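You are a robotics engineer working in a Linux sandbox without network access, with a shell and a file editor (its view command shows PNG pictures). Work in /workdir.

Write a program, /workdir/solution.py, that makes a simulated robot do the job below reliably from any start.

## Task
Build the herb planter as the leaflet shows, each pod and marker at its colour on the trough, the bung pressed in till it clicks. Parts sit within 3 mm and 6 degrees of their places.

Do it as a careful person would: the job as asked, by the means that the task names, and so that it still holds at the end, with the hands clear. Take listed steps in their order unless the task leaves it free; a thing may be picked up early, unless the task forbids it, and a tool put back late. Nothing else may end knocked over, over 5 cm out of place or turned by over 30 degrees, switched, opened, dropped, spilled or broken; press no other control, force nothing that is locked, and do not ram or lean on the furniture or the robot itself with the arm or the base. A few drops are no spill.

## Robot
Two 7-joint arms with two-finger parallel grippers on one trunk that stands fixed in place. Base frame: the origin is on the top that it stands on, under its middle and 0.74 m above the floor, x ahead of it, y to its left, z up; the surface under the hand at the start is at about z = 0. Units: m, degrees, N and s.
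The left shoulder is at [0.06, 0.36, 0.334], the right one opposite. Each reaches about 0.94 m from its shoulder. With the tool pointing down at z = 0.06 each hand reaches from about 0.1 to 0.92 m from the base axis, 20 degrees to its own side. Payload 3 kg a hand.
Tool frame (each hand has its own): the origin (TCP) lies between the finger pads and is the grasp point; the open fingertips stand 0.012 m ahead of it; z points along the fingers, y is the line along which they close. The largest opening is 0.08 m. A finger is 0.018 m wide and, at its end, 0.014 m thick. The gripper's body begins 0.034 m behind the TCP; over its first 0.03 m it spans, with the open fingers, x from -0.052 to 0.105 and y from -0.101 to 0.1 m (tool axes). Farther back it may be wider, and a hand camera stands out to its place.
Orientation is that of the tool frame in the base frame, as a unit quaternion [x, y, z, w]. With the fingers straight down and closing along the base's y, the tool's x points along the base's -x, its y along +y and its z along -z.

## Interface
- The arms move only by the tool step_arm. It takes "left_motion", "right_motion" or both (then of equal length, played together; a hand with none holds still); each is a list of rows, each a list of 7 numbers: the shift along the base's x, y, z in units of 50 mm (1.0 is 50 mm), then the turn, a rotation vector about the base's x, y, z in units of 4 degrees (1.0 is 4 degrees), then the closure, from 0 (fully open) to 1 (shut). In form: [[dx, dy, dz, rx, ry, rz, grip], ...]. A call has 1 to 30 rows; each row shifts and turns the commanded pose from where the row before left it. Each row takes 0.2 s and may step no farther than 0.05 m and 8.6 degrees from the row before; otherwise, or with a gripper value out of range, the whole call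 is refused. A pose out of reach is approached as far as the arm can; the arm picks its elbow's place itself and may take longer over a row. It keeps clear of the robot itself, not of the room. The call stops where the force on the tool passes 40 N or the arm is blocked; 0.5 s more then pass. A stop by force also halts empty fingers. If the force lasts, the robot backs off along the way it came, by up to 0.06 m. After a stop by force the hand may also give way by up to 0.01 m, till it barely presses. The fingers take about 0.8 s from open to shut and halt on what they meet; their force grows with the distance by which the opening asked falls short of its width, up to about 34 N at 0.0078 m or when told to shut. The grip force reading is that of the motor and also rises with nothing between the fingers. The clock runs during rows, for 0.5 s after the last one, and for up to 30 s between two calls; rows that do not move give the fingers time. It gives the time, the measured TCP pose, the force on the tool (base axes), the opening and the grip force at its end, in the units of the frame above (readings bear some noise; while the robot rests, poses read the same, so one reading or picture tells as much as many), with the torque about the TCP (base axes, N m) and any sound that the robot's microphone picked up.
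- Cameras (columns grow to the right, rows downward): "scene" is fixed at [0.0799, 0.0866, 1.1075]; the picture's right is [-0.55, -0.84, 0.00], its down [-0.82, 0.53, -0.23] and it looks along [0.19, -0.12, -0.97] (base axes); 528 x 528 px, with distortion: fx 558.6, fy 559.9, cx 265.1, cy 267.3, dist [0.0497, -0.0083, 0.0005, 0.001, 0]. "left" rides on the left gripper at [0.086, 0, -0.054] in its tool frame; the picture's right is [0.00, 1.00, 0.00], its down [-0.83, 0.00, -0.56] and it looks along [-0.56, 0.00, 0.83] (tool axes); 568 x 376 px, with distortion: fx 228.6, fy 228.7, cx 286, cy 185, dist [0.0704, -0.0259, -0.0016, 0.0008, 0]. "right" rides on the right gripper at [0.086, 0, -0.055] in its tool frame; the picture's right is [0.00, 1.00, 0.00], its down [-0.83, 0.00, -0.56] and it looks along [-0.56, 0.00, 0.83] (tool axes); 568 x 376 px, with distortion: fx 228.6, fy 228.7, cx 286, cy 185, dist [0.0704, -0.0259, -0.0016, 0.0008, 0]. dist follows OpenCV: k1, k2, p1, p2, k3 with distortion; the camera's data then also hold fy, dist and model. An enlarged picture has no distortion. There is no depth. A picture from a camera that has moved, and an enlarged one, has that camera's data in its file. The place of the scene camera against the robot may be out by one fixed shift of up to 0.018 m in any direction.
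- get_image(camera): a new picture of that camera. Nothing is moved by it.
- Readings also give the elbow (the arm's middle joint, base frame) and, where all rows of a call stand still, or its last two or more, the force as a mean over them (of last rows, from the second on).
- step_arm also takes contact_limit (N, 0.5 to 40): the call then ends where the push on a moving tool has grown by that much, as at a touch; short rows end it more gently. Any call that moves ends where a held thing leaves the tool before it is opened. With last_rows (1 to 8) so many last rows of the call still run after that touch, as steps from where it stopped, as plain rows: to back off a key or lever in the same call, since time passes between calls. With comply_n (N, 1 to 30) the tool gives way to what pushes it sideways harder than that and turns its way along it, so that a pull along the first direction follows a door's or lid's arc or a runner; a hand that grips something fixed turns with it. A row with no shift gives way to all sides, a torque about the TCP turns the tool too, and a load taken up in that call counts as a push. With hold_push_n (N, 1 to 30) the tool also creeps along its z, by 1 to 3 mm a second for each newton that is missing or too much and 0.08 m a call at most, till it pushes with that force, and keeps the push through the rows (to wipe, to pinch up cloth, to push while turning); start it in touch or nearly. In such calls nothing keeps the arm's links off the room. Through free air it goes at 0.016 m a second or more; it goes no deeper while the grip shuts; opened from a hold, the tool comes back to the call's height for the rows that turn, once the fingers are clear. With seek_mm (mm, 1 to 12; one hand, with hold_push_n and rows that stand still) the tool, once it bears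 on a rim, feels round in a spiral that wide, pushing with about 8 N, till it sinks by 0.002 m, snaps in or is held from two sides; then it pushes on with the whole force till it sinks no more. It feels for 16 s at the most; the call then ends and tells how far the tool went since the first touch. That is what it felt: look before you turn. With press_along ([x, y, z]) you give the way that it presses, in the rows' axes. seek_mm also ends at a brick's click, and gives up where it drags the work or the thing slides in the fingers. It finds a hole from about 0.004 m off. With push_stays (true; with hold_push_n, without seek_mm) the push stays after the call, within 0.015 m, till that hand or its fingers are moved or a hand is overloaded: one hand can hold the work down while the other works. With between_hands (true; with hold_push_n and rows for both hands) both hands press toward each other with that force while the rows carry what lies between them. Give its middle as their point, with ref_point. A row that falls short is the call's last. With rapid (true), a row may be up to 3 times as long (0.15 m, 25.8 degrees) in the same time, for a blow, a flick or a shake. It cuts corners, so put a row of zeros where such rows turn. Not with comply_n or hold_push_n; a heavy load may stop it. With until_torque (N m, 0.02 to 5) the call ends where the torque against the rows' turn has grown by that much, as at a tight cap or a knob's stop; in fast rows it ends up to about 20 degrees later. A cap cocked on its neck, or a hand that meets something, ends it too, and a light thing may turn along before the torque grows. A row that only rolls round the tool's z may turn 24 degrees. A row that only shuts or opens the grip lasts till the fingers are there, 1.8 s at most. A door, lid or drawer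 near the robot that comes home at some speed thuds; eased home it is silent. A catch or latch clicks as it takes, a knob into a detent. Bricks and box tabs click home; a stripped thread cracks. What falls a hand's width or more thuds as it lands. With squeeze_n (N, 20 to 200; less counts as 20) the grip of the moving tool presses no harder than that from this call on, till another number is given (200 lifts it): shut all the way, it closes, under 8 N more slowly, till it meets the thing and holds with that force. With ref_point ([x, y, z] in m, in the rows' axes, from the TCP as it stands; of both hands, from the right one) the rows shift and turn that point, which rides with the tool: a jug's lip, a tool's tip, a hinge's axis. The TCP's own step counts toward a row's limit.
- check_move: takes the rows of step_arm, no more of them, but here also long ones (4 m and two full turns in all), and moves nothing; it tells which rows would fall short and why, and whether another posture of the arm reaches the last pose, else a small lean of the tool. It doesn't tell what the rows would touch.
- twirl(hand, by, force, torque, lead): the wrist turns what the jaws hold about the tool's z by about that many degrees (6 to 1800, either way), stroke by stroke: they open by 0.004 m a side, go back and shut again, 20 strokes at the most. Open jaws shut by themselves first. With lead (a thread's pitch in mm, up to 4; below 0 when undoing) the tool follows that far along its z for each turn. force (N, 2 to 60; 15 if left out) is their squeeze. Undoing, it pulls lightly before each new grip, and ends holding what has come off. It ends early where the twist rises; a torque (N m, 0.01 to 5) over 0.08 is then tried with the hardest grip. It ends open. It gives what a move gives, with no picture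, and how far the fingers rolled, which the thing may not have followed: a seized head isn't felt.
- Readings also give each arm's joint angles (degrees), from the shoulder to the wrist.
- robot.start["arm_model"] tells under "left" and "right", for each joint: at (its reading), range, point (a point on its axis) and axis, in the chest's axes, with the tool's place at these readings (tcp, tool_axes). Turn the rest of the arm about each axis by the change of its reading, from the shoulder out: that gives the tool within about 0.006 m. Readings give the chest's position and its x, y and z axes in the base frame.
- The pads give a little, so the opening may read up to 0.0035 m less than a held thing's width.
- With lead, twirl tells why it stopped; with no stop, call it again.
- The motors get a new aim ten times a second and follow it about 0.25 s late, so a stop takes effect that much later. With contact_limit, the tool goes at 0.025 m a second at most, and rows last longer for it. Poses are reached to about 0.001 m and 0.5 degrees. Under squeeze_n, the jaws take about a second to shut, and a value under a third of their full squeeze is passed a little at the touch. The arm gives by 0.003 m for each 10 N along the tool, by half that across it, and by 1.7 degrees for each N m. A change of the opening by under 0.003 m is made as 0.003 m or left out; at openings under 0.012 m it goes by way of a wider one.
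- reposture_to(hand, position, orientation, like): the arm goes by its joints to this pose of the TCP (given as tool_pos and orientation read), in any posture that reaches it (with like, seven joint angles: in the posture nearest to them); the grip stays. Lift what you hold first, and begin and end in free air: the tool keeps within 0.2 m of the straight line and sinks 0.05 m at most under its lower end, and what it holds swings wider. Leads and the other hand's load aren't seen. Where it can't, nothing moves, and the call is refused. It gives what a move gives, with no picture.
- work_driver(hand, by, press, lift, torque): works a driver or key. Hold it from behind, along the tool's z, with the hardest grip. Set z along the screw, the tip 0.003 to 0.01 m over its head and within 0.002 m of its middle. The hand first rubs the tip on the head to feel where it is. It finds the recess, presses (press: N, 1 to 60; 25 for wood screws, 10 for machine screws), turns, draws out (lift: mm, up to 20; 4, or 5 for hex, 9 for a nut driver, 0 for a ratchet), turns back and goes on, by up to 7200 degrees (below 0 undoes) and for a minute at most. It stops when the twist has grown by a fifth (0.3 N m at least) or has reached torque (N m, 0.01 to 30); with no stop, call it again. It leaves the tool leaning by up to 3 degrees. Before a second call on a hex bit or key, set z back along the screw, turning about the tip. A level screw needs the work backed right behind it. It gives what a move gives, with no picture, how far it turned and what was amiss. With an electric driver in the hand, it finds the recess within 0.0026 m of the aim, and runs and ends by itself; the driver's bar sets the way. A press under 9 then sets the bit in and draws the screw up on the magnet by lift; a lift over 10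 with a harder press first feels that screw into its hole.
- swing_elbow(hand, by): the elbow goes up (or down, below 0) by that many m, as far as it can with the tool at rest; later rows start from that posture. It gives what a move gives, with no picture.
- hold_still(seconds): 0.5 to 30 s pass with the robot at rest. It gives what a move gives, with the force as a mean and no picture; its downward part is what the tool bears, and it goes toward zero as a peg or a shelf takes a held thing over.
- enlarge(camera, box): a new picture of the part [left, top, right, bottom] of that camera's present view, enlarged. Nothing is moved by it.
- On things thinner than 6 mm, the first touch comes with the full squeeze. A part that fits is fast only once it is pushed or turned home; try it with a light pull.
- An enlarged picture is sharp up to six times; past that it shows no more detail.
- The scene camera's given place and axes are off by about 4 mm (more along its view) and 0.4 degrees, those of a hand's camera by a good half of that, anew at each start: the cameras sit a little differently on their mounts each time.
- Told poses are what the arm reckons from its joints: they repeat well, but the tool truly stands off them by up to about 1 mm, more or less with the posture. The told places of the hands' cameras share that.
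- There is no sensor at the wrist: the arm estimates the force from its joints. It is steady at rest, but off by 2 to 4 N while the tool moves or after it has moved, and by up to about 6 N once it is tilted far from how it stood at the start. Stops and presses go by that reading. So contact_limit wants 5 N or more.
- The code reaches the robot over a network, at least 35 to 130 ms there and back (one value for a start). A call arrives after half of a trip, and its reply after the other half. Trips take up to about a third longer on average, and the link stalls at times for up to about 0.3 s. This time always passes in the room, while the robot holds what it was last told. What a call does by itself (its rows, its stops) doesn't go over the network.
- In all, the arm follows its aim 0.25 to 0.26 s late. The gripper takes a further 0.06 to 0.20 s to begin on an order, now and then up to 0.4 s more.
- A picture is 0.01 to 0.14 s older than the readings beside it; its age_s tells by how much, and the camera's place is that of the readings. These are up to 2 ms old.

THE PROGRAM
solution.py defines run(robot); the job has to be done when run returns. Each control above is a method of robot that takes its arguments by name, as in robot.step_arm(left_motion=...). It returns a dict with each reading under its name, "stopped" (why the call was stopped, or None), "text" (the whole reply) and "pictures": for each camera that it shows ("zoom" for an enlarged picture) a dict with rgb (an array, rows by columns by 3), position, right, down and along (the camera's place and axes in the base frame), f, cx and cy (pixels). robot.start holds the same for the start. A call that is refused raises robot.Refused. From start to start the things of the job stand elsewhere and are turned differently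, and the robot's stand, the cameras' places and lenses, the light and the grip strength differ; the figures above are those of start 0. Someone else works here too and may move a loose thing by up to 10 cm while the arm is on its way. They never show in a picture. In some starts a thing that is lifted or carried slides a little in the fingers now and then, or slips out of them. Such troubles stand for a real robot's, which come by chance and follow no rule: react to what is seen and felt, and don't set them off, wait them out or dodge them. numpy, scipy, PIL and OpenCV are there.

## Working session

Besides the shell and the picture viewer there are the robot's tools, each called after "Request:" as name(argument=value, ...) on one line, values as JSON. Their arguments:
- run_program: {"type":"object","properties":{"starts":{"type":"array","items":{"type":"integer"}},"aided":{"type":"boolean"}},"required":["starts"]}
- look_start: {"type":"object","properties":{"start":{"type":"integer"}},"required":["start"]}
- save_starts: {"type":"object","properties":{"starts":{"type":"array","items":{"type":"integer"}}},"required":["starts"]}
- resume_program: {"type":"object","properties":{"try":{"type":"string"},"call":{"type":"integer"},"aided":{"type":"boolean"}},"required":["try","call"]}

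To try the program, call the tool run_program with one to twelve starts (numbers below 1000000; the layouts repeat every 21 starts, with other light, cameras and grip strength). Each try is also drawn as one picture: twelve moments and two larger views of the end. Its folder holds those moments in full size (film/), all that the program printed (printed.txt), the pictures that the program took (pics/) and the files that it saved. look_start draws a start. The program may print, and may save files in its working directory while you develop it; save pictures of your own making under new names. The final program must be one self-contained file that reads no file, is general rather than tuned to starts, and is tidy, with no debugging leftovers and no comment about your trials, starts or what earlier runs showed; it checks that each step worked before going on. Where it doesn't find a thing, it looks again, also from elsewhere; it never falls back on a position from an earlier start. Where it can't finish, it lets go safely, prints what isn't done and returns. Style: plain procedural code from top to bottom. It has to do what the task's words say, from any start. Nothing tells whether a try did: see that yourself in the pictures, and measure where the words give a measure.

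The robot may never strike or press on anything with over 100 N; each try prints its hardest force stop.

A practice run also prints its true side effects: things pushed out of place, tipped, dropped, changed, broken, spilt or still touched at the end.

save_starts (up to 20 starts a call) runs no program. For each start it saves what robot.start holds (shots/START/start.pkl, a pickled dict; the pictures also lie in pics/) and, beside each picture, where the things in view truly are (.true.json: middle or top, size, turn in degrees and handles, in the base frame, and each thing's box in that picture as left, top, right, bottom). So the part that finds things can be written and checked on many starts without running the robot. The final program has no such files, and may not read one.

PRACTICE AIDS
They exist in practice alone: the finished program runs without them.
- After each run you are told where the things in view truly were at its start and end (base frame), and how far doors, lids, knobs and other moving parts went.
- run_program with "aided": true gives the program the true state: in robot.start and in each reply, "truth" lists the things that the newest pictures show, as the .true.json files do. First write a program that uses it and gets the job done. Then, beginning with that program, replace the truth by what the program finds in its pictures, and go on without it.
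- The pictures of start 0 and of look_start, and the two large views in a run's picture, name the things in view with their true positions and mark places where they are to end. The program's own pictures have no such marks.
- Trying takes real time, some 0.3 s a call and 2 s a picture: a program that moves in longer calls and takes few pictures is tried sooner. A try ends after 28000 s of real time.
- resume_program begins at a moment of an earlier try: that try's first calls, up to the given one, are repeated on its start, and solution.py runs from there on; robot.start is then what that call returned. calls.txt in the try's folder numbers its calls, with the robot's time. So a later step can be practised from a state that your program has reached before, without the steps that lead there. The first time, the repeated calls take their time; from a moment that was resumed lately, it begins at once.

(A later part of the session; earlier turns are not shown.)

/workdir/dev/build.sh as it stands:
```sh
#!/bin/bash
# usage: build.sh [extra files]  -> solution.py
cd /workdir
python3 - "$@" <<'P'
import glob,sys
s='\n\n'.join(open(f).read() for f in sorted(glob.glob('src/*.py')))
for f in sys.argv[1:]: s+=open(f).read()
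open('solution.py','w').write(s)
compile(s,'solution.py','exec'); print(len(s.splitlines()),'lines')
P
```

```bash
cd /workdir && cat src/80_handle.py src/90_run.py dev/tail.py dev/resume.py
```

```text
# ---------------------------------------------------------------- taking and placing

GENTLE_GRIP, FIRM_GRIP = 20, 200
TOUCH = 7
BUNG_PUSH = 30


def box_of(part):
    return carry(part['pose'], corners_of(part['kind']))


def lose(part, why):
    part.update({'last seen': carry(part['pose'], middle_of(part['kind'])), 'pose': None, 'seat': None, 'sought': False})
    raise Setback('the %s %s' % (part['kind'], why))


def check_held(hand):
    """Makes sure by the opening that a hand still has the part that it took, if any."""
    part = now['held'][hand]
    if part is None:
        return
    part['pose'] = tool_of(hand) @ part['in hand']
    if opening_of(hand) < part['width'] - (2 if part['width'] < 16 else part['width'] / 2):
        now['held'][hand] = None
        lose(part, 'has slipped out of the fingers')


def go_to(hand, joints):
    there = travel(hand, joints)
    play(hand, [np.zeros(6)] * (1 if there else 5))
    check_held(hand)
    if not there:
        raise Setback('the %s arm found no free way' % hand)


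def come_down(hand, tool, way, height):
    """Lines the tool up with a pose where it is, then comes down along a way to a height over it, slowly at the end.
    Gives how far above that height it has ended, as after a touch."""
    start = aim_of(hand)
    above = max(height, (start[:3, 3] - tool[:3, 3]) @ way)
    stops = [start] + [shifted(tool, way * level) for level in (above, min(above, max(height, 7)), height)]
    rows = [row for one, two, stride in zip(stops, stops[1:], (5, 4.5, 1.5)) for row in rows_to(one, two, stride)]
    play(hand, rows + [np.zeros(6)], contact_limit=TOUCH + 2)
    check_held(hand)
    miss = (tool_of(hand) - stops[-1])[:3, 3]
    if np.linalg.norm(miss) > 3.2:
        now['missed'][hand].append(start)
        raise Setback('the %s hand was held up on its way down' % hand)
    return miss @ way


def rise(hand):
    """Takes a hand, with what it holds, straight up until it is clear of everything."""
    scene = scene_for(hand)
    tools = np.array([shifted(tool_of(hand), height * UP) for height in range(0, 260, 10)])
    clear = ball_gap(scene['solids'], tools, scene['balls']) > 19
    if not clear[0]:
        top = tools[clear.argmax() if clear.any() else 12]
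        slow = shifted(tools[0], UP * min(18, top[2, 3] - tools[0][2, 3]))
        play(hand, rows_to(tools[0], slow, 6) + rows_to(slow, top, 15) + [np.zeros(6)])


def refit(views, part, spreads):
    """Corrects a loose part's pose from close views; if the last one does not show it there, it counts as lost."""
    score, pose = stood_up(views, part, *rated(views, part, part['pose'], spreads))
    if min(score, rated(views[-1:], part, pose, [[0.5] * 6])[0]) < 0.8 * LIKELY:
        lose(part, 'is not where it was')
    part['pose'] = levelled(part['kind'], pose)


def take(plan):
    """Looks at a part from above, then from nearer, grips it and lifts it."""
    part, hand, hold = plan['part'], plan['hand'], plan['hold']
    kind = part['kind']
    set_jaws(hand, hold['width'] + SPARE_OPENING)
    go_to(hand, plan['joints'])
    pose, way, views = plan['pose'], unit((plan['top'] - plan['tool'])[:3, 3]), []
    for height, spreads in ((24, [[6, 6, 2, 5, 5, 8], [2, 2, 1.5, 4, 4, 3]]), (0, [[1.5, 1.5, 1.5, 3, 3, 2]])):
        views.append(close_up(hand, box_of(part), 6 + height / 2))
        refit(views, part, spreads)
        pose = spun_like(kind, part['pose'], pose)
        tool = pose @ hold['tool']
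        balls = np.vstack([PALM_BALLS, finger_balls(opening_of(hand))])
        if np.linalg.norm((tool - plan['tool'])[:3, 3]) > 12 or ball_gap(solids_around(part), tool, balls) < -1.5:
            raise Setback('the %s has to be taken another way' % kind)
        if come_down(hand, tool, way, height) > 0.8 and not height:
            play(hand, [np.append(0.8 * way, np.zeros(3)), np.zeros(6)])
    set_jaws(hand, 0, squeeze_n=FIRM_GRIP if kind in ('plate', 'bar', 'post', 'bung') else GENTLE_GRIP)
    if not -4 < opening_of(hand) - hold['width'] < 2:
        set_jaws(hand, max(opening_of(hand), hold['width']) + SPARE_OPENING)
        now['missed'][hand].append(plan['top'])
        raise Setback('the fingers did not close on the %s' % kind)
    in_hand = inverse(tool_of(hand)) @ pose
    in_hand[1, 3] -= carry(in_hand, hold['tool'][:3, 3])[1]
    part.update({'in hand': in_hand, 'gripped': in_hand, 'width': opening_of(hand), 'bound for': plan['goal']['step']})
    now['held'][hand] = part
    rise(hand)


def look_in_hand(hand, views):
    """Measures how the part sits in the fingers: as it was gripped, unless the pictures show that it has slid."""
    part, tool = now['held'][hand], tool_of(hand)
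    fits = []
    for spreads in ([[0.8, 0.6, 0.8, 0.6, 0.5, 0.6]], [[5, 1, 7, 2, 12, 3], [1.5, 0.6, 1.5, 1, 3, 1]]):
        pose = tool @ part['gripped']
        for spread in spreads:
            pose, score, _ = fit(views, part['kind'], pose, spread, [], tool, 0.15)
        fits.append((score, pose))
    slid = fits[1][0] > 1.12 * fits[0][0]
    score, part['pose'] = fits[int(slid)]
    part['in hand'] = inverse(tool) @ part['pose']
    if slid:
        part['gripped'] = part['in hand']
    return score


def track_trough(views, part):
    """Corrects the trough's pose from close views round a part; tells whether they show it."""
    hiders = [solid for other in now['parts'] if other['pose'] is not None
              for solid in placed(other['pose'], solids_of(other['kind']))]
    pose, score = now['trough'], 0
    pivot = frame([*part['pose'][:2, 3], TOP], pose[:3, :3])
    for spread in ([3, 3, 1, 0.1, 0.1, 1], [0.7, 0.7, 0.7, 0.1, 0.1, 0.3]):
        pose, score, _ = fit(views, 'trough', pose, spread, hiders, pivot, 0.15)
    if score > LIKELY:
        set_trough(pose)
    return score > LIKELY


def look_at_trough(views, part):
    """Gives how the trough's pose has changed; if it has gone from its place, it is sought anew."""
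    before = now['trough']
    if not track_trough(views, part):
        regain_trough()
        raise Setback('the trough was not where it had been')
    return now['trough'] @ inverse(before)


def peer_past(hand):
    """Measures the trough from a little aside, for a held part that hides it; gives how it has changed."""
    aside = np.append(-55 * now['trough'][:3, 1], np.zeros(3))
    play(hand, [aside / 4] * 4 + [np.zeros(6)] * 2)
    check_held(hand)
    change = look_at_trough([close_up(hand, carry(now['trough'], corners_of('trough')))], now['held'][hand])
    play(hand, [-aside / 4] * 4 + [np.zeros(6)] * 2)
    check_held(hand)
    return change


def line_up(hand, pose, step):
    """Looks at the held part and its seat, comes down to just over the rim, and looks again until the part stands
    square over it. Gives the part's pose at the seat as it is seen from there."""
    part = now['held'][hand]
    kind, planned = part['kind'], part['in hand']
    depth = depth_of(kind) if step else 0
    if step and kind == 'bar':
        pose = peer_past(hand) @ pose
    for look in range(4):
        views = [close_up(hand, box_of(part))]
        seat_shows = step and kind != 'bar'
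        if seat_shows:
            views.append(close_up(hand, carry(pose, [(x, y, depth + z) for x in (-30, 30) for y in (-30, 30) for z in (0, 20)])))
        look_in_hand(hand, views)
        if seat_shows:
            pose = look_at_trough(views, part) @ pose
        if np.linalg.norm(turn_between(planned, part['in hand'])) > 6:
            raise Setback('the %s has turned in the fingers' % kind)
        pose = spun_like(kind, pose, part['pose'])
        askew = np.linalg.norm(turn_between(part['pose'], pose))
        if look and askew < 0.3 + 0.15 * look and np.linalg.norm((pose - part['pose'])[:2, 3]) < 2:
            break
        come_down(hand, pose @ inverse(part['in hand']), UP, depth + 5)
    return pose


def sink(hand, place):
    """Takes the TCP over a place, then down to it until it touches, slowly at both ends; gives how far short it is."""
    start = aim_of(hand)
    over = frame([*place[:2], start[2, 3]], start[:3, :3])
    way = max(0, start[2, 3] - place[2] + 1.5)
    stops = [shifted(over, -UP * depth) for depth in (0, min(9, way), max(min(9, way), way - 6), way)]
    rows = rows_to(start, over, 2)
    for upper, lower, stride in zip(stops, stops[1:], (1, 3.5, 1)):
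        rows += rows_to(upper, lower, stride)
    play(hand, rows + [np.zeros(6)], contact_limit=TOUCH)
    check_held(hand)
    return tool_of(hand)[2, 3] - place[2]


def let_go(hand):
    part = now['held'][hand]
    set_jaws(hand, part['width'] + SPARE_OPENING)
    now['held'][hand] = None
    rise(hand)
    part['pose'] = levelled(part['kind'], settled(part))


def put(hand, goal):
    """Carries the held part over its goal, lines it up, lowers it until it sits, and lets go."""
    part, step = now['held'][hand], goal['step']
    kind = part['kind']
    hold = {'tool': inverse(part['in hand']), 'width': part['width']}
    chosen = stance(hand, part, ways_to_put(part, hold, goal), joints_of(hand))
    if chosen is None:
        raise Setback('the %s cannot be put there as it is held' % kind)
    go_to(hand, chosen['joints'])
    short = chosen['pose'][2, 3] - seat_pose(step)[2, 3] if step else 0
    pose = line_up(hand, shifted(chosen['pose'], -short * UP), step)
    place = pose[:3, 3] - tool_of(hand)[:3, :3] @ part['in hand'][:3, 3]
    allowed = np.inf if step is None else depth_of(kind) - 2 if kind == 'bung' else short + 2
    now['heard'] = ''
    left = sink(hand, place)
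    if left > allowed:
        play(hand, [np.zeros(6)] * 3, hold_push_n=10, seek_mm=3, press_along=[0, 0, -1])
        left = sink(hand, np.append(aim_of(hand)[:2, 3], place[2]))
    if left > allowed:
        raise Setback('the %s stuck %.0f mm short of its seat' % (kind, left))
    let_go(hand)
    if step:
        part.update(pose=levelled(kind, pose), seat=step)


def set_down(hand):
    """Frees a hand of its part: on a free spot, or failing that on whatever is under it."""
    part = now['held'][hand]
    for tilt in sorted(RESTS[family(part['kind'])], key=lambda rest: abs(rest - tilt_of(part['pose']))) * 2:
        if now['held'][hand]:
            attempt(put, hand, spot_goal(part, tilt))
    if now['held'][hand]:
        sink(hand, tool_of(hand)[:3, 3] - UP * box_of(part)[:, 2].min())
        let_go(hand)


def attempt(action, *arguments):
    """Gives an action's result, or None after a setback, from which the hands back off."""
    try:
        return action(*arguments)
    except Setback as setback:
        print('Setback: %s.' % setback)
        for hand in HANDS:
            rise(hand)
        return None


def press_home(part):
    """Presses the bung with the shut fingertips until it clicks."""
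    hold = {'tool': frame([0, 0, corners_of('bung')[-1, 2] + depth_of('bung') + 14], DOWN), 'width': -SPARE_OPENING}
    ways = ways_to_take(part, hold)
    options = [dict(chosen, hand=hand) for hand in HANDS for chosen in [stance(hand, part, ways, joints_of(hand))] if chosen]
    if not options:
        raise Setback('the bung cannot be reached')
    chosen = min(options, key=lambda option: option['cost'])
    hand, home = chosen['hand'], chosen['tool'][:3, 3] - UP * (depth_of('bung') + 2)
    set_jaws(hand, 0, squeeze_n=GENTLE_GRIP)
    go_to(hand, chosen['joints'])
    come_down(hand, chosen['tool'], UP, 3)
    sink(hand, home)
    play(hand, [np.zeros(6)] * 12, hold_push_n=BUNG_PUSH, press_along=[0, 0, -1])
    left = tool_of(hand)[2, 3] - home[2]
    rise(hand)
    if abs(left) > (3 if 'snap' in now['heard'] or 'click' in now['heard'] else 1.2):
        raise Setback('the bung has not clicked home')
    return True


def seated_pose(views, part):
    """How well some views show a part that has been put on its seat, and its pose there."""
    track_trough(views, part)
    fits = []
    for spreads in ([[1.2, 1.2, 1.2, 1.5, 1.5, 1]], [[4, 4, 7, 7, 7, 2], [1.5, 1.5, 1.5, 2, 2, 1]]):
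        pose = part['pose']
        for spread in spreads:
            pose, score, _ = fit(views, part['kind'], pose, spread, solids_around(part))
        fits.append((score, pose))
    return fits[int(fits[1][0] > 1.25 * fits[0][0])]


def confirm(part):
    """Checks in a picture that a part sits at its seat, and in case of doubt from other sides."""
    hand = min(HANDS, key=lambda hand: np.linalg.norm((tool_of(hand) - part['pose'])[:3, 3]))
    score, pose = seated_pose([close_up(hand, box_of(part), 25)], part)
    views = []
    for bearing in (0, 90, -90):
        if score > LIKELY and sits_at(part['seat'], pose):
            return True
        if aim_camera(hand, box_of(part).mean(0), bearing, 30, 130 + span_of(part['kind']), 50):
            views.append(close_up(hand, box_of(part), 25))
            score, pose = seated_pose(views, part)
    if score < LIKELY:
        lose(part, 'does not show at its seat')
    if not sits_at(part['seat'], pose):
        part.update(pose=levelled(part['kind'], pose), seat=None)
        raise Setback('the %s does not sit right' % part['kind'])
    return True
# ---------------------------------------------------------------- the job

def steps_for(herbs):
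    """The leaflet's steps in their order: the kind of part and its place on the trough."""
    pots = [(k * PITCH, 8) for k in (-1, 0, 1)]
    steps = ([('plate', (0, 8))] + [('basket', pot) for pot in pots] + [(herb + ' pod', pot) for herb, pot in zip(herbs, pots)]
             + [('dome', pot) for pot in pots] + [(herb + ' marker', (pot[0], -39)) for herb, pot in zip(herbs, pots)]
             + [('bung', (-121, -30)), ('tube', (121, -30)), ('float', (121, -30)), ('post', (148, 8)), ('post', (-148, 8)),
                ('bar', (0, 8))])
    return [{'kind': kind, 'place': place} for kind, place in steps]


def parts_for(step):
    """The loose parts that could serve a step, after a search for any that have gone missing."""
    for part in lost_parts():
        if not part['sought']:
            search(part)
    parts = [part for part in now['parts'] if part['kind'] == step['kind'] and part['seat'] is None]
    if all(part['pose'] is None for part in parts) and not search(parts[0]):
        raise Setback('the %s is nowhere to be seen' % step['kind'])
    return [part for part in parts if part['pose'] is not None]


def move_part(plan):
    """Takes a part and puts it at its goal; if that fails three times, it is set down."""
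    part, hand, step = plan['part'], plan['hand'], plan['goal']['step']
    take(plan)
    for _ in range(3):
        if now['held'][hand]:
            attempt(put, hand, seat_goal(part, step) if step else plan['goal'])
    if now['held'][hand]:
        set_down(hand)


def bring_part(step):
    """Makes one move toward having a part at a step's seat, unless one has already fallen into place."""
    parts = parts_for(step)
    for part in parts:
        if sits_at(step, part['pose']):
            part['seat'] = step
            return
    plan = plan_step(step, parts)
    if plan is None:
        lose(parts[0], 'cannot be taken as it seems to lie')
    move_part(plan)


def try_step(step):
    """One go at a step; tells whether it is done."""
    if all(part['seat'] != step for part in now['parts']):
        bring_part(step)
    for part in now['parts']:
        if part['seat'] == step and part['kind'] == 'bung':
            return any(attempt(press_home, part) for _ in range(3)) or lose(part, 'does not go home')
        if part['seat'] == step:
            return confirm(part)
    return False


def do_step(step):
    return any(attempt(try_step, step) for _ in range(10))


def build(steps):
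    """Does the steps in their order as far as it can; gives those that are left."""
    for number, step in enumerate(steps):
        if not do_step(step):
            return steps[number:]
    return []


def finish(left):
    """Frees and parks the hands, and tells what is left to do."""
    for hand in HANDS:
        if now['held'][hand]:
            attempt(set_down, hand)
        rise(hand)
        travel(hand, REST)
    print('Not done: %s.' % ', '.join(step['kind'] for step in left) if left else 'The planter is built.')


def begin(robot):
    now.clear()
    now.update({'robot': robot, 'trough': None, 'fixtures': UNSEEN, 'lens': robot.start['pictures'], 'heard': '',
                'missed': {hand: [] for hand in HANDS}})
    for name, first in (('closure', 0), ('held', None), ('camera fix', np.eye(4)),
                        ('tool offset', np.zeros(3)), ('colour cast', np.zeros(2))):
        now[name] = dict.fromkeys(HANDS, first)
    now['parts'] = [{'kind': step['kind'], 'pose': None, 'seat': None, 'bound for': None, 'sought': True,
                     'last seen': np.array([330.0, -90, 0])} for step in steps_for(HERBS)]
    note(robot.start)
    now['aim'] = {hand: tool_of(hand) for hand in HANDS}


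def run(robot):
    begin(robot)
    travel('right', REST)
    herbs = survey() or survey()
    if herbs is None:
        print('The trough or its labels could not be made out.')
    finish(build(steps_for(herbs)) if herbs else steps_for(HERBS))


# ======== development logging
import pickle as _pk, time as _tm, traceback as _tb
np.set_printoptions(precision=2,suppress=True,linewidth=190)
_LOG={'views':[],'fits':[],'events':[]}
_LOUD=[False]; _KEYS=set()
def _t(): return '[%4d %3d]'%(now['readings'].get('t',0),len(_LOG['views']))
def _pv(p): return np.concatenate([p[:3,3],[tilt_of(p),heading(p[:3,0])]])
def _d(a,b): return np.concatenate([(inverse(a)@b)[:3,3],Rotation.from_matrix((inverse(a)@b)[:3,:3]).as_rotvec(degrees=True)])
def _state(): return {k:_pk.loads(_pk.dumps(now.get(k))) for k in ('parts','mat','trough','fixtures','camera fix','colour cast')}
def _wrap(name,before=None,after=None):
    f=globals()[name]
    def g(*a,**k):
        c=before(*a,**k) if before else None
        r=f(*a,**k)
        if after: after(r,c,*a,**k)
        return r
    globals()[name]=g
def _photo(v,c,*a):
    v['id']=len(_LOG['views']); _LOG['views'].append({k:x for k,x in v.items() if k not in('rgb','smooth')})
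_wrap('photograph',after=_photo)
def _note(r,c,reply):
    s={k:v for k,v in reply.items() if k not in _KEYS and not k.startswith('stopped in')} if _KEYS and 'left_tool_pos' in reply else None
    if not _KEYS: _KEYS.update(reply); _KEYS.update(['stopped','text','pictures','truth','stops so far']+[h+x for h in HANDS for x in ('_mean force'," joints allow a turn about the tool's z of")])
    if reply.get('stopped') or s: print(_t(),'     stopped:',str(reply.get('stopped')).replace('the force on the tool changed by as much as was asked','touch').split('; the commanded')[0][:160],s or '')
    if 'text' in reply: _LOG['events'].append((len(_LOG['views']),reply['text'],reply.get('truth')))
_wrap('note',after=_note)
def _ev(tag,part,views,**k): _LOG['fits'].append(dict(tag=tag,kind=part['kind'],pose=part['pose'],idx=[p is part for p in now['parts']].index(True),views=[v['id'] for v in views],state=_state(),**k))
def _survey(r,c):
    print(_t(),'survey',r,_pv(now['trough']),{h:_d(np.eye(4),now['camera fix'][h]) for h in HANDS})
    print('   ',' | '.join('%s %s'%(p['kind'],'LOST' if p['pose'] is None else '%.2f'%p['score']+(' t%d'%tilt_of(p['pose']) if tilt_of(p['pose'])>2 else '')) for p in now['parts'])); _LOG['world']=_state()
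_wrap('survey',after=_survey)
_wrap('plan_step',before=lambda s,p:_tm.process_time(),after=lambda r,c,s,p:print(_t(),'== %s: %s cost %.0f lean %.0f yaw %.0f at %s %s (%.0fs)'%(r['part']['kind'],r['hand'],r['cost'],angle(r['tool'][:3,2],-UP),heading(r['tool'][:3,0]),_pv(r['part']['pose']).round(),'' if r['goal']['step'] else 'STAGE',_tm.process_time()-c) if r else '== NO PLAN'))
_wrap('search',before=lambda p:print(_t(),'search',p['kind'],p['last seen']),after=lambda r,c,p:print(_t(),'  found',r and (_pv(p['pose']),'%.2f'%p['score'])))
def _stood(r,c,views,part,score,pose):
    if _LOUD[0]: print(_t(),'   refit %.2f (was %.2f)'%(r[0],part['score']),(r[1]-part['pose'])[:3,3],'tilt %.1f free %.2f/%.1f'%(tilt_of(r[1]),score,tilt_of(pose))); _ev('refit',dict.__call__(part) if 0 else part,views,result=r)
_wrap('stood_up',after=_stood)
_r0=refit
def refit(*a):
    _LOUD[0]=True
    try: return _r0(*a)
    finally: _LOUD[0]=False
_wrap('take',after=lambda r,c,plan:print(_t(),'   held %.1f'%plan['part']['width'],_d(inverse(plan['hold']['tool']),plan['part']['in hand'])))
def _lih(r,c,h,views):
    p=now['held'][h]; k=p['kind']; b=np.array([[0,0,0.],[0,0,corners_of(k)[-1,2]]]); d=carry(p['in hand'],b)-carry(c,b)
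    print(_t(),'   in hand %.2f bottom %s top %s turn %s'%(r,d[0],d[1],turn_between(c,p['in hand']))); _ev('hand',p,views,prior=c,hand=h)
_wrap('look_in_hand',before=lambda h,v:now['held'][h]['in hand'],after=_lih)
_wrap('track_trough',before=lambda v,p:now['trough'],after=lambda r,c,v,p:(print(_t(),'   trough %.2f'%_S[0],_d(c,now['trough'])[[0,1,2,5]]),_ev('trough',p,v,result=(0,now['trough']),prior=c)))
def _sink(r,c,h,b):
    p=now['held'][h]; print(_t(),'   sink left %.1f'%r,'F',reading(h,'contact_force'),'off',tool_of(h)[:2,3]-b[:2],'at',carry(inverse(now['trough']),(tool_of(h)@p['in hand'])[:3,3]) if p else '','open %.1f'%opening_of(h))
_wrap('sink',before=lambda h,b:tool_of(h),after=_sink)
def _play(r,c,h,rows,**o):
    if 'hold_push_n' in o: print(_t(),'   push moved',(tool_of(h)-c)[:3,3],'F',reading(h,'contact_force'))
_wrap('play',before=lambda h,*a,**o:tool_of(h),after=_play)
_S=[0]
_wrap('fit',after=lambda r,c,*a,**k:_S.__setitem__(0,r[1]))
_wrap('seated_pose',after=lambda r,c,v,p:(print(_t(),'   confirm %.2f'%r[0],_d(p['pose'],r[1]),'' if sits_at(p['seat'],r[1]) else 'OFF'),_ev('confirm',p,v,result=r)))
_wrap('set_down',before=lambda h:print(_t(),'set down'))
_wrap('regain_trough',before=lambda:print(_t(),'regain'),after=lambda r,c:print(_t(),'  trough now',_pv(now['trough'])))
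_run=run
def run(robot):
    try: _run(robot)
    except Exception: _tb.print_exc(); print(_tb.format_exc())
    finally:
        _LOG['end']=_state(); _pk.dump(_LOG,open('log.pkl','wb')); print('cpu %.0f'%_tm.process_time())

_wrap('glide',after=lambda r,c,h,t:print(_t(),'   glide',r,t[-1][:3,3]))
def _save(step):
    s={k:v for k,v in now.items() if k not in('robot','lens')}; s['readings']={k:v for k,v in now['readings'].items() if k not in('pictures','truth','text')}
    s['lens']={h:dict(now['lens'][h],rgb=now['lens'][h]['rgb'].shape) for h in HANDS}
    _LOG.setdefault('saves',[]).append((step,_pk.dumps(s),dict(SEAT_HEIGHTS)))
_wrap('do_step',before=_save)
exec(open('/workdir/dev/lib.py').read())
import base64,zlib
L=load_run(sys.argv[1]); kind=sys.argv[2]; n=int(sys.argv[3]) if len(sys.argv)>3 else 0
step,blob,_=[s for s in L['saves'] if kind in s[0]['kind']][n]
t=pickle.loads(blob)['readings']['t']; d=L['files'][0].rsplit('/',2)[0]
C=[l.split() for l in open(d+'/calls.txt') if l[0].isdigit()]
c=min([c for c in C if c[3]!='enlarge'],key=lambda c:abs(float(c[1])-t)); print(d,'call',c,t)
open('/workdir/dev/r.py','w').write("""
import base64 as _b,zlib as _z
def _run(robot):
    now.clear(); now.update(_pk.loads(_z.decompress(_b.b64decode(%r)))); now['robot']=robot
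    for h in HANDS: now['lens'][h]['rgb']=np.zeros(now['lens'][h]['rgb'])
    note(robot.start); now['missed']={h:[] for h in HANDS}; _LOG['world']=_state()
    S=steps_for(HERBS); finish(build(S[S.index(%r):]))
"""%(base64.b64encode(zlib.compress(blob)),step))
```

```bash
cd /workdir && dev/build.sh dev/tail.py
```

```text
2092 lines
```

Request:
run_program(starts=[0,9], aided=true)

```text
start 0: the program ran to its end; ended at 848 s after 473 calls; force stops 0; side effects: none; picture: runs/027_start0/film.png
truly, at the start (base frame, m): herb planter trough middle [0.348, -0.083, 0.041], turned -87.0 degrees; pot plate middle [0.204, -0.101, 0.018], turned 79.0 degrees; pot basket middle [0.291, -0.34, 0.038], turned -77.0 degrees; seedling dome middle [0.258, -0.475, 0.037], turned 178.0 degrees; basil pod middle [0.319, 0.141, 0.042], turned -87.0 degrees; basil marker middle [0.28, 0.204, 0.034], turned -87.0 degrees; pot basket middle [0.221, -0.335, 0.038], turned 93.0 degrees; seedling dome middle [0.358, -0.452, 0.037], turned -9.0 degrees; thyme pod middle [0.46, 0.18, 0.042], turned -155.0 degrees; thyme marker middle [0.335, 0.207, 0.034], turned -87.0 degrees; pot basket middle [0.37, -0.299, 0.038], turned 141.0 degrees; seedling dome middle [0.489, -0.418, 0.037], turned -102.0 degrees; chives pod middle [0.254, 0.062, 0.042], turned -102.0 degrees; chives marker middle [0.225, 0.201, 0.034], turned -87.0 degrees; gauge tube middle [0.237, 0.267, 0.052], turned -87.0 degrees; level float middle [0.302, 0.27, 0.06], turned -87.0 degrees
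truly, at the end (base frame, m): herb planter trough middle [0.348, -0.084, 0.041], turned -87.0 degrees; pot plate middle [0.356, -0.083, 0.074], turned 93.0 degrees; pot basket middle [0.356, -0.083, 0.063], turned -97.0 degrees; seedling dome middle [0.36, -0.149, 0.108], turned -104.0 degrees; basil pod middle [0.352, -0.017, 0.071], turned -82.0 degrees; basil marker middle [0.306, -0.02, 0.079], turned -86.0 degrees; pot basket middle [0.36, -0.149, 0.063], turned 141.0 degrees; seedling dome middle [0.356, -0.083, 0.108], turned 19.0 degrees; thyme pod middle [0.356, -0.083, 0.071], turned 147.0 degrees; thyme marker middle [0.309, -0.086, 0.079], turned -87.0 degrees; pot basket middle [0.353, -0.017, 0.063], turned -170.0 degrees; seedling dome middle [0.353, -0.016, 0.108], turned -10.0 degrees; chives pod middle [0.359, -0.149, 0.071], turned -90.0 degrees; chives marker middle [0.313, -0.152, 0.079], turned -87.0 degrees; gauge tube middle [0.324, -0.206, 0.06], turned -15.0 degrees; level float middle [0.324, -0.206, 0.068], turned -85.0 degrees
rm 0.59 [-0.12  0.38  0.02  0.15  0.55  0.  ] 
[ 732 135] == post: left cost 8 lean 0 yaw 153 at [405. 211.  11.   0.  63.]  (1s)
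[ 744 136]    refit 0.41 (was 0.83) [ 0.76 -0.03 -0.75] tilt 0.0 free 0.41/0.1
[ 749 137]    refit 0.48 (was 0.83) [-0.06  0.11  0.27] tilt 0.0 free 0.47/0.1
[ 756 137]    held 14.1 [ 0.27  0.24  0.08  0.09 -0.23 -0.02]
[ 761 139]    in hand 0.74 bottom [ 0.22  0.14 -0.  ] top [-0.66  0.19 -0.  ] turn [0.02 0.3  0.  ]
[ 761 139]    trough 0.71 [0.02 0.52 0.48 0.1 ]
[ 763 141]    in hand 0.69 bottom [ 0.04 -0.02  0.07] top [0.07 0.   0.07] turn [ 0.01 -0.01  0.  ]
[ 763 141]    trough 0.80 [-0.16 -0.05  0.14  0.04]
[ 771 141]    sink left -0.3 F [-0.6 -0.1  4.6] off [ 0.23 -0.14] at [148.18   8.53  17.74] open 13.7
[ 775 142]    trough 0.83 [ 0.04 -0.07 -0.1   0.05]
[ 775 142]    confirm 0.88 [ 0.36 -0.65 -0.4  -0.04 -0.    0.  ] 
[ 775 142] == post: left cost 6 lean 0 yaw 162 at [402. 276.  11.   0.  27.]  (0s)
[ 781 143]    refit 0.44 (was 0.92) [ 0.69  0.07 -0.86] tilt 0.1 free 0.43/0.2
[ 785 144]    refit 0.50 (was 0.92) [-0.08 -0.07  0.33] tilt 0.0 free 0.50/0.4
[ 793 144]    held 14.1 [-0.34  0.08 -0.1   0.03 -0.03  0.19]
[ 795 146]    in hand 0.74 bottom [ 0.23 -0.1  -0.24] top [-0.46  0.25 -0.24] turn [0.12 0.23 0.  ]
[ 795 146]    trough 0.70 [ 0.29 -0.21 -0.07 -0.12]
[ 798 148]    in hand 0.75 bottom [0.08 0.08 0.03] top [-0.13 -0.04  0.03] turn [-0.04  0.07 -0.  ]
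[ 798 148]    trough 0.81 [-0.01 -0.02  0.01 -0.03]
[ 805 148]    sink left -0.5 F [-0.4  1.1  4.4] off [ 0.02 -0.41] at [-147.3     7.96   17.52] open 14.1
[ 809 149]    trough 0.81 [-0.05  0.16  0.02  0.06]
[ 809 149]    confirm 0.89 [ 0.04 -0.96 -0.52 -0.27 -0.14  0.  ] 
[ 809 149] == bar: left cost 5 lean 0 yaw 93 at [464. -76.  50.   0. -87.]  (0s)
[ 813 150]    refit 0.63 (was 0.79) [ 0.25 -1.01 -0.21] tilt 0.1 free 0.63/0.2
[ 818 151]    refit 0.59 (was 0.79) [-0.   -0.2  -0.08] tilt 0.1 free 0.59/0.2
[ 826 151]    held 31.8 [ 0.42  0.37 -0.    0.16 -0.07  0.16]
[ 830 152]    trough 0.77 [-0.02 -0.07 -0.01  0.01]
[ 832 153]    in hand 0.31 bottom [-0.49 -0.29 -0.13] top [-0.48 -0.29 -0.13] turn [-0.04 -0.04  0.25]
[ 835 154]    in hand 0.31 bottom [0.09 0.02 0.01] top [0.08 0.02 0.01] turn [ 0.    0.04 -0.02]
[ 839 154]    sink left -1.6 F [-0.8  0.2  0.5] off [0.2  0.28] at [ -0.17   8.13 175.24] open 31.8
[ 842 155]    trough 0.75 [ 0.27 -0.28  0.04 -0.04]
[ 842 155]    confirm 0.58 [ 0.62 -0.32 -0.84  0.18 -0.1   0.03] 
The planter is built.
cpu 91

start 9: the program ran to its end; ended at 1103 s after 574 calls; force stops 2, the hardest at 40 N; side effects: none; picture: runs/027_start9/film.png
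truly, at the start (base frame, m): herb planter trough middle [0.362, -0.175, 0.041], turned -89.0 degrees; pot plate middle [0.248, -0.177, 0.018], turned -89.0 degrees; pot basket middle [0.181, -0.42, 0.022], turned -41.0 degrees; seedling dome middle [0.284, -0.525, 0.037], turned -95.0 degrees; basil pod middle [0.341, 0.05, 0.042], turned -89.0 degrees; basil marker middle [0.305, 0.114, 0.034], turned -89.0 degrees; pot basket middle [0.351, -0.409, 0.038], turned -129.0 degrees; seedling dome middle [0.366, -0.547, 0.037], turned -8.0 degrees; thyme pod middle [0.469, 0.028, 0.042], turned 80.0 degrees; thyme marker middle [0.36, 0.115, 0.034], turned -89.0 degrees; pot basket middle [0.456, -0.409, 0.038], turned -89.0 degrees; seedling dome middle [0.515, -0.523, 0.037], turned 16.0 degrees; chives pod middle [0.17, -0.035, 0.016], turned -92.0 degrees; chives marker middle [0.25, 0.114, 0.034], turned -89.0 degrees; gauge tube middle [0.265, 0.179, 0.052], turned -89.0 degrees; level float middle [0.33, 0.18, 0.06], turned -89.0 degrees
truly, at the end (base frame, m): herb planter trough middle [0.355, -0.17, 0.041], turned -92.0 degrees; pot plate middle [0.363, -0.171, 0.074], turned -92.0 degrees; pot basket middle [0.36, -0.236, 0.063], turned -33.0 degrees; seedling dome middle [0.361, -0.235, 0.108], turned -35.0 degrees; basil pod middle [0.366, -0.105, 0.071], turned -115.0 degrees; basil marker middle [0.319, -0.102, 0.079], turned -93.0 degrees; pot basket middle [0.363, -0.17, 0.063], turned -72.0 degrees; seedling dome middle [0.364, -0.17, 0.108], turned 75.0 degrees; thyme pod middle [0.363, -0.171, 0.071], turned 44.0 degrees; thyme marker middle [0.316, -0.168, 0.079], turned -92.0 degrees; pot basket middle [0.366, -0.105, 0.063], turned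 -34.0 degrees; seedling dome middle [0.366, -0.104, 0.108], turned 65.0 degrees; chives pod middle [0.36, -0.236, 0.071], turned -150.0 degrees; chives marker middle [0.314, -0.234, 0.079], turned -93.0 degrees; gauge tube middle [0.32, -0.29, 0.06], turned 150.0 degrees; level float middle [0.321, -0.29, 0.068], turned 145.0 degrees
.65 [-0.05  0.    0.35  0.98 -0.08 -0.  ] 
[ 986 153] == post: left cost 9 lean 0 yaw 11 at [431. 115.  10.   0. -64.]  (1s)
[ 993 154]    refit 0.52 (was 0.79) [-0.41  0.04  0.73] tilt 0.0 free 0.50/0.4
[ 997 155]    refit 0.53 (was 0.79) [-0.18  0.35  0.36] tilt 0.1 free 0.51/0.2
[1005 155]    held 13.8 [ 0.47  0.06  0.28  0.02 -0.25  0.19]
[1010 157]    in hand 0.63 bottom [0.54 0.19 0.11] top [-0.33  0.41  0.11] turn [0.07 0.29 0.  ]
[1010 157]    trough 0.65 [-0.41  0.57 -0.88 -0.05]
[1012 159]    in hand 0.71 bottom [ 0.02  0.02 -0.01] top [-0.03  0.1  -0.01] turn [0.03 0.02 0.  ]
[1012 159]    trough 0.76 [-0.01 -0.07  0.41  0.07]
[1020 159]    sink left 0.3 F [-0.8 -0.8  4.3] off [ 0.22 -0.54] at [148.41   8.19  18.31] open 13.8
[1024 160]    trough 0.69 [-0.17 -0.15 -0.22  0.02]
[1024 160]    confirm 0.82 [-0.25  0.2   0.17 -0.03  0.39 -0.  ] 
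[1024 160] == post: left cost 4 lean 0 yaw 48 at [430. 179.  10.   0. -27.]  (0s)
[1030 161]    refit 0.50 (was 0.90) [-0.52 -0.43  0.49] tilt 0.0 free 0.48/0.3
[1035 162]    refit 0.54 (was 0.90) [ 0.11 -0.    0.21] tilt 0.0 free 0.54/0.1
[1043 162]    held 14.1 [ 0.01 -0.03 -0.02 -0.01  0.02 -0.05]
[1046 164]    in hand 0.73 bottom [ 0.71  0.09 -0.11] top [ 0.03  0.43 -0.1 ] turn [ 0.12  0.23 -0.  ]
[1046 164]    trough 0.69 [0.83 0.39 0.5  0.01]
[1048 166]    in hand 0.75 bottom [ 0.05  0.04 -0.08] top [ 0.16 -0.01 -0.08] turn [-0.02 -0.04 -0.  ]
[1048 166]    trough 0.76 [-0.08 -0.34  0.24 -0.02]
[1056 166]    sink left 0.3 F [0.  0.  5.7] off [ 0.15 -0.71] at [-147.52    8.11   18.29] open 14.1
[1060 167]    trough 0.72 [ 0.14  0.11 -0.36  0.02]
[1060 167]    confirm 0.89 [ 0.89 -0.24  0.33  0.06 -0.53  0.  ] 
[1060 167] == bar: left cost 9 lean 0 yaw 91 at [ 480. -175.   50.    0.  -89.]  (0s)
[1066 168]    refit 0.64 (was 0.90) [ 0.01 -1.27 -0.33] tilt 0.1 free 0.64/0.3
[1071 169]    refit 0.59 (was 0.90) [ 0.12 -0.18  0.08] tilt 0.0 free 0.59/0.4
[1079 169]    held 31.7 [-0.2   0.44  0.51  0.   -0.16  0.21]
[1083 170]    trough 0.79 [-0.25  0.5   0.66  0.01]
[1085 171]    in hand 0.29 bottom [-0.58  0.38 -0.13] top [-0.61  0.38 -0.13] turn [0.   0.1  0.04]
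[1088 172]    in hand 0.30 bottom [ 0.1   0.04 -0.13] top [ 0.11  0.04 -0.13] turn [-0.01 -0.06 -0.01]
[1092 172]    sink left -1.0 F [1.7 0.  2.5] off [-0.19  0.45] at [ -0.48   8.14 174.61] open 31.7
[1096 173]    trough 0.81 [ 0.18 -0.05 -0.03 -0.03]
[1096 173]    confirm 0.61 [ 0.6   0.2  -1.1   0.1  -0.01 -0.01] 
The planter is built.
cpu 136
```

```bash
cd /workdir && cp solution.py dev/sol_027.py && grep -v "in hand\|trough 0\.\|refit" runs/027_start9/printed.txt | cut -c1-200 | head -150; grep -n "Setback" runs/027_start0/printed.txt
```

```text
[  37  16] survey ['green', 'purple', 'yellow'] [ 362.43 -176.27    0.77    0.16  -89.24] {'left': array([ 0.13,  1.3 ,  2.44,  0.32, -0.13, -0.35]), 'right': array([ 1.23,  4.25, -0.5 ,  0.17, -0.01,
    plate 0.72 | basket 0.52 | basket 0.51 | basket 0.48 t79 | green pod 0.51 | purple pod 0.55 | yellow pod 0.68 t85 | dome 0.60 | dome 0.59 | dome 0.51 | green marker 0.80 | purple marker 0.81 | yel
[  37  16] == plate: left cost 10 lean 0 yaw -179 at [ 248. -178.   10.    0.   91.]  (0s)
[  91  18]    held 22.7 [-0.    0.28 -0.47 -0.06  0.02  0.13]
[  99  22]      stopped: stopped in row 11 (left hand): touch 
[  99  22]    sink left 4.7 F [ 1.3 -0.9  0.8] off [0.11 0.01] at [-0.07  8.1  70.58] open 22.7
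[ 117  22]      stopped: None {'the left tool went since the first touch': [-0.0026, 0.0049, 0.0001]}
[ 117  22]    push moved [-2.3  4.1 -5.1] F [ 6.5 -9.7  6. ]
[ 118  22]    sink left -0.5 F [ 5.7 -5.8  7.5] off [-0.1  0.2] at [-4.34  4.32 65.45] open 22.7
[ 123  23]    confirm 0.86 [ 0.32  0.17 -0.46  0.07 -0.03  0.03] 
[ 123  23] == basket: right cost 3 lean 0 yaw 137 at [ 456. -409.   11.    0.   17.]  (0s)
[ 145  25]    held 49.8 [-0.42 -0.08  0.22 -0.07  0.16  0.01]
[ 158  29]      stopped: stopped in row 28 (right hand): touch 
[ 158  29]    sink left 0.2 F [ 0.4 -0.2  2.9] off [ 0.7  -0.56] at [-65.59   8.77  35.17] open 49.8
[ 162  30]    confirm 0.52 [-0.97 -0.26 -0.01 -0.03  0.08 -0.  ] 
[ 162  30] == basket: right cost 12 lean 8 yaw 166 at [ 352. -410.   11.    0.  151.]  (1s)
[ 181  32]    held 50.9 [-0.34  0.11 -0.46  0.1   0.27 -0.23]
[ 193  36]      stopped: stopped in row 27 (right hand): touch 
[ 193  36]    sink left 0.6 F [ 0.2 -0.8 -0.3] off [-0.01 -0.29] at [ 0.27  7.89 35.57] open 50.9
[ 196  37]    confirm 0.55 [-0.3   0.22 -0.06  0.09 -0.18  0.  ] 
[ 196  37] == basket: right cost 69 lean 50 yaw -160 at [ 209. -417.   18.   79.  -83.] STAGE (15s)
[ 225  38]      stopped: None {'right hand out of reach, approached as far as the arm can': "row 15 (row 15: the arm would meet the robot's body; short by 0.004 m and 0.0 degrees)"}
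Setback: the right hand was held up on its way down.
[ 228  38] == basket: right cost 72 lean 43 yaw -164 at [ 211. -415.   14.   79.  -84.] STAGE (15s)
[ 264  40]    held 39.5 [-0.45  0.11 -0.21  0.12  0.14 -0.16]
[ 287  43]    sink left -1.5 F [ 0.   0.6 -0.5] off [-0.11 -0.14] at [278.18  53.52  25.83] open 39.5
[ 291  43] == basket: right cost 21 lean 43 yaw -150 at [ 402. -449.   29.   80.  120.]  (1s)
[ 311  45]    held 49.8 [-0.13 -0.07  0.02 -0.07  0.08 -0.03]
[ 326  49]      stopped: stopped in row 28 (right hand): touch 
[ 326  49]    sink left 2.2 F [ 3.3 -1.9 -0.7] off [ 0.54 -0.41] at [65.98  8.88 37.23] open 49.8
[ 329  49]      stopped: stopped in row 3 (right hand): the force on the tool passed its limit at 40 N (the readings are from after the stop) {'the right tool went since the first touch': [0.0003, 0.0
[ 329  49]    push moved [ 0.4 -0.1  0.2] F [2.7 0.4 0.3]
[ 330  49]      stopped: stopped in row 4 (right hand): touch 
[ 330  49]    sink left 2.1 F [3.1 0.1 1.1] off [0.6 0. ] at [65.86 10.12 37.12] open 49.8
Setback: the basket stuck 2 mm short of its seat.
[ 344  55]      stopped: stopped in row 21 (right hand): touch 
[ 344  55]    sink left 10.1 F [ 2.6 -1.8  0.9] off [0.07 0.08] at [65.81  8.06 45.12] open 49.8
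[ 353  55]      stopped: stopped in row 3 (right hand): the force on the tool passed its limit at 40 N (the readings are from after the stop) {'the right tool went since the first touch': [-0.0018, -0
[ 353  55]    push moved [-1.6 -1.2 -8. ] F [ 2.6 -1.3  1.4]
[ 354  55]      stopped: stopped in row 4 (right hand): touch 
[ 354  55]    sink left 2.1 F [ 3.3 -1.2  1. ] off [ 0.  -0.1] at [65.99  6.72 37.14] open 49.8
[ 358  56]    confirm 0.53 [1.07 0.48 0.15 0.58 0.33 0.  ] 
[ 358  56] == green pod: right cost 5 lean 0 yaw 68 at [342.  49.  10.   0. -37.]  (1s)
[ 377  58]    held 33.6 [-0.24 -0.07 -0.18 -0.06  0.16  0.18]
[ 389  62]      stopped: stopped in row 30 (right hand): touch 
[ 389  62]    sink left 0.1 F [-0.3 -0.9  1.5] off [ 0.5  -0.03] at [-66.08   8.49  39.06] open 33.6
[ 392  63]    confirm 0.92 [ 1.25 -0.27  0.89  0.07  0.27 -0.  ] 
[ 392  63] == purple pod: right cost 7 lean 0 yaw 48 at [470.  27.  10.   0. -87.]  (1s)
[ 410  65]    held 33.4 [-0.32 -0.03  0.44 -0.03  0.12 -0.  ]
[ 423  69]      stopped: stopped in row 30 (right hand): touch 
[ 423  69]    sink left 0.2 F [1.1 0.1 2.5] off [ 0.42 -0.01] at [-0.17  8.44 39.18] open 33.4
[ 426  70]    confirm 0.90 [ 0.63 -0.3   0.9   0.33  0.11 -0.  ] 
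[ 426  70] == yellow pod: left cost 47 lean 20 yaw 1 at [202. -36.  14.  85. -89.] STAGE (14s)
[ 466  72]    held 33.6 [-0.01  0.03 -0.23  0.05 -0.13 -0.1 ]
[ 478  74]    sink left -0.3 F [-1.7 -1.2  2.7] off [ 0.44 -0.34] at [  87.83 -173.56   23.51] open 33.6
[ 482  74] == yellow pod: right cost 26 lean 49 yaw -90 at [ 178. -250.   14.   86.  180.]  (1s)
[ 511  76]    held 33.4 [-0.1   0.31  0.21  0.27  0.09  0.13]
[ 522  76]    glide True [ 178.7  -227.41  180.24]
Setback: the yellow pod has turned in the fingers.
[ 540  82]      stopped: stopped in row 24 (right hand): touch 
[ 540  82]    sink left 6.0 F [ 2.  -2.8  2.1] off [ 0.16 -0.16] at [66.03  8.1  45.02] open 34.2
[ 543  83]    confirm 0.89 [ 1.34 -0.1   0.55  0.03  0.15 -0.  ] 
[ 543  83] == dome: right cost 3 lean 0 yaw -22 at [ 516. -523.   12.    0.  173.]  (0s)
[ 561  85]    held 15.0 [-0.36  0.01 -0.14  0.01 -0.03 -0.22]
[ 572  89]    sink left 0.4 F [-0.8 -0.9  4. ] off [0.34 0.17] at [-66.25   8.42  81.39] open 15.0
[ 575  90]    confirm 0.70 [ 0.15 -0.4   0.92  0.23  0.19  0.  ] 
[ 575  90] == dome: right cost 7 lean 0 yaw -71 at [ 366. -547.   12.    0.  154.]  (0s)
[ 593  92]    held 14.7 [-0.05  0.02  0.03  0.02  0.33 -0.03]
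[ 605  98]    sink left 0.0 F [-0.9  0.5  4.3] off [0.5  0.31] at [-0.3   8.56 81.04] open 14.7
[ 609  99]    confirm 0.62 [ 0.77 -0.98  0.95 -0.15  0.28 -0.  ] 
[ 609  99] == dome: right cost 10 lean 15 yaw -33 at [ 285. -525.   12.    0.  147.]  (2s)
[ 628 101]    held 14.9 [-0.26 -0.01  0.05 -0.01  0.13  0.18]
[ 641 107]      stopped: stopped in row 21 (right hand): touch 
[ 641 107]    sink left 0.2 F [-0.1  0.5  1.1] off [0.15 0.48] at [65.36  8.13 81.15] open 14.9
[ 644 108]    confirm 0.58 [-0.68  1.09 -0.46  0.71  1.26 -0.  ] 
[ 644 108] == green marker: left cost 18 lean 7 yaw -179 at [306. 113.  11.   0. -89.]  (0s)
[ 669 110]    held 33.9 [-0.04 -0.27 -0.43  0.14  0.06 -0.07]
[ 682 116]      stopped: stopped in row 20 (left hand): touch 
[ 682 116]    sink left 0.6 F [ 0.3 -0.6  1. ] off [ 0.66 -0.19] at [-65.94 -38.39  56.56] open 33.9
[ 686 117]    confirm 0.93 [ 0.26  0.84 -0.27  0.86 -0.13 -0.07] 
[ 686 117] == purple marker: left cost 15 lean 0 yaw -179 at [361. 114.  11.   0. -89.]  (0s)
[ 705 119]    held 33.6 [ 0.18 -0.09 -0.45 -0.15 -0.25  0.04]
[ 719 125]    sink left 0.1 F [-0.2  1.3  3.8] off [ 0.29 -0.05] at [  0.03 -38.8   56.13] open 33.6
[ 723 126]    confirm 0.92 [-0.06  0.46  0.32  1.02 -0.    0.11] 
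[ 723 126] == yellow marker: left cost 28 lean 22 yaw 1 at [251. 112.  11.   0. -89.]  (1s)
[ 743 128]    held 33.9 [-0.19 -0.17  0.23 -0.17  0.28 -0.2 ]
[ 752 128]    glide True [ 288.91 -184.92  341.32]
[ 760 128]    glide True [ 333.14 -249.33  499.7 ]
[ 768 128]    glide True [ 379.35 -226.8   669.25]
[ 778 128]    glide True [ 445.69 -183.02  739.39]
[ 787 128]    glide True [ 492.51 -133.76  795.82]
[ 800 128]    glide True [541.34 -48.68 889.45]
[ 814 132]    sink left -0.6 F [-1.8  1.5  3.7] off [-0.2  -0.06] at [ 65.98 -39.21  55.44] open 33.9
[ 818 133]    confirm 0.96 [-0.12 -0.3  -0.67 -0.13 -0.03 -0.04] 
[ 818 133] == bung: right cost 17 lean 0 yaw -101 at [ 282. -434.   11.    0.  169.]  (1s)
[ 845 135]    held 26.6 [-0.17  0.01 -0.17  0.02 -0.02  0.11]
[ 854 135]    glide True [ 609.83 -397.35  291.57]
[ 864 135]    glide True [ 740.42 -298.03  421.17]
[ 876 139]      stopped: stopped in row 13 (right hand): touch 
[ 876 139]    sink left 5.7 F [ 1.4  0.  -0.8] off [-0.08 -0.  ] at [-121.03  -30.12   69.66] open 26.6
[ 892 139]      stopped: stopped in row 14 (right hand): touch 
[ 892 139]    sink left 5.2 F [ 1.5 -0.2  0.9] off [0.52 0.1 ] at  open 0.0
[ 895 139]      stopped: None {'heard': 'snap'}
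[ 895 139]    push moved [ 0.  -0.2 -5.8] F [ -6.8 -10.1  30. ]
[ 896 139] == tube: left cost 19 lean 15 yaw 132 at [265. 177.  10.   0. 163.]  (2s)
[ 925 141]    held 18.9 [ 0.05 -0.14 -0.3  -0.1  -0.21 -0.02]
[ 942 145]    sink left -0.1 F [-0.7 -0.4  3.2] off [ 0.26 -0.3 ] at [121.06 -29.59  17.92] open 18.9
[ 945 146]    confirm 0.72 [-0.22 -0.43 -0.51 -0.23 -0.05 -0.  ] 
[ 945 146] == float: left cost 14 lean 8 yaw 138 at [330. 178.  10.   0.  18.]  (2s)
[ 966 148]    held 12.3 [ 0.12 -0.03  0.36 -0.02 -0.13  0.21]
[ 983 152]    sink left -0.9 F [-0.2 -1.4  0. ] off [ 0.09 -0.29] at [121.21 -29.93  17.11] open 12.2
[ 986 153]    confirm 0.65 [-0.05  0.    0.35  0.98 -0.08 -0.  ] 
[ 986 153] == post: left cost 9 lean 0 yaw 11 at [431. 115.  10.   0. -64.]  (1s)
[1005 155]    held 13.8 [ 0.47  0.06  0.28  0.02 -0.25  0.19]
[1020 159]    sink left 0.3 F [-0.8 -0.8  4.3] off [ 0.22 -0.54] at [148.41   8.19  18.31] open 13.8
[1024 160]    confirm 0.82 [-0.25  0.2   0.17 -0.03  0.39 -0.  ] 
[1024 160] == post: left cost 4 lean 0 yaw 48 at [430. 179.  10.   0. -27.]  (0s)
[1043 162]    held 14.1 [ 0.01 -0.03 -0.02 -0.01  0.02 -0.05]
[1056 166]    sink left 0.3 F [0.  0.  5.7] off [ 0.15 -0.71] at [-147.52    8.11   18.29] open 14.1
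[1060 167]    confirm 0.89 [ 0.89 -0.24  0.33  0.06 -0.53  0.  ] 
[1060 167] == bar: left cost 9 lean 0 yaw 91 at [ 480. -175.   50.    0.  -89.]  (0s)
[1079 169]    held 31.7 [-0.2   0.44  0.51  0.   -0.16  0.21]
[1092 172]    sink left -1.0 F [1.7 0.  2.5] off [-0.19  0.45] at [ -0.48   8.14 174.61] open 31.7
[1096 173]    confirm 0.61 [ 0.6   0.2  -1.1   0.1  -0.01 -0.01] 
The planter is built.
cpu 136
17:Setback: the plate stuck 4 mm short of its seat.
```

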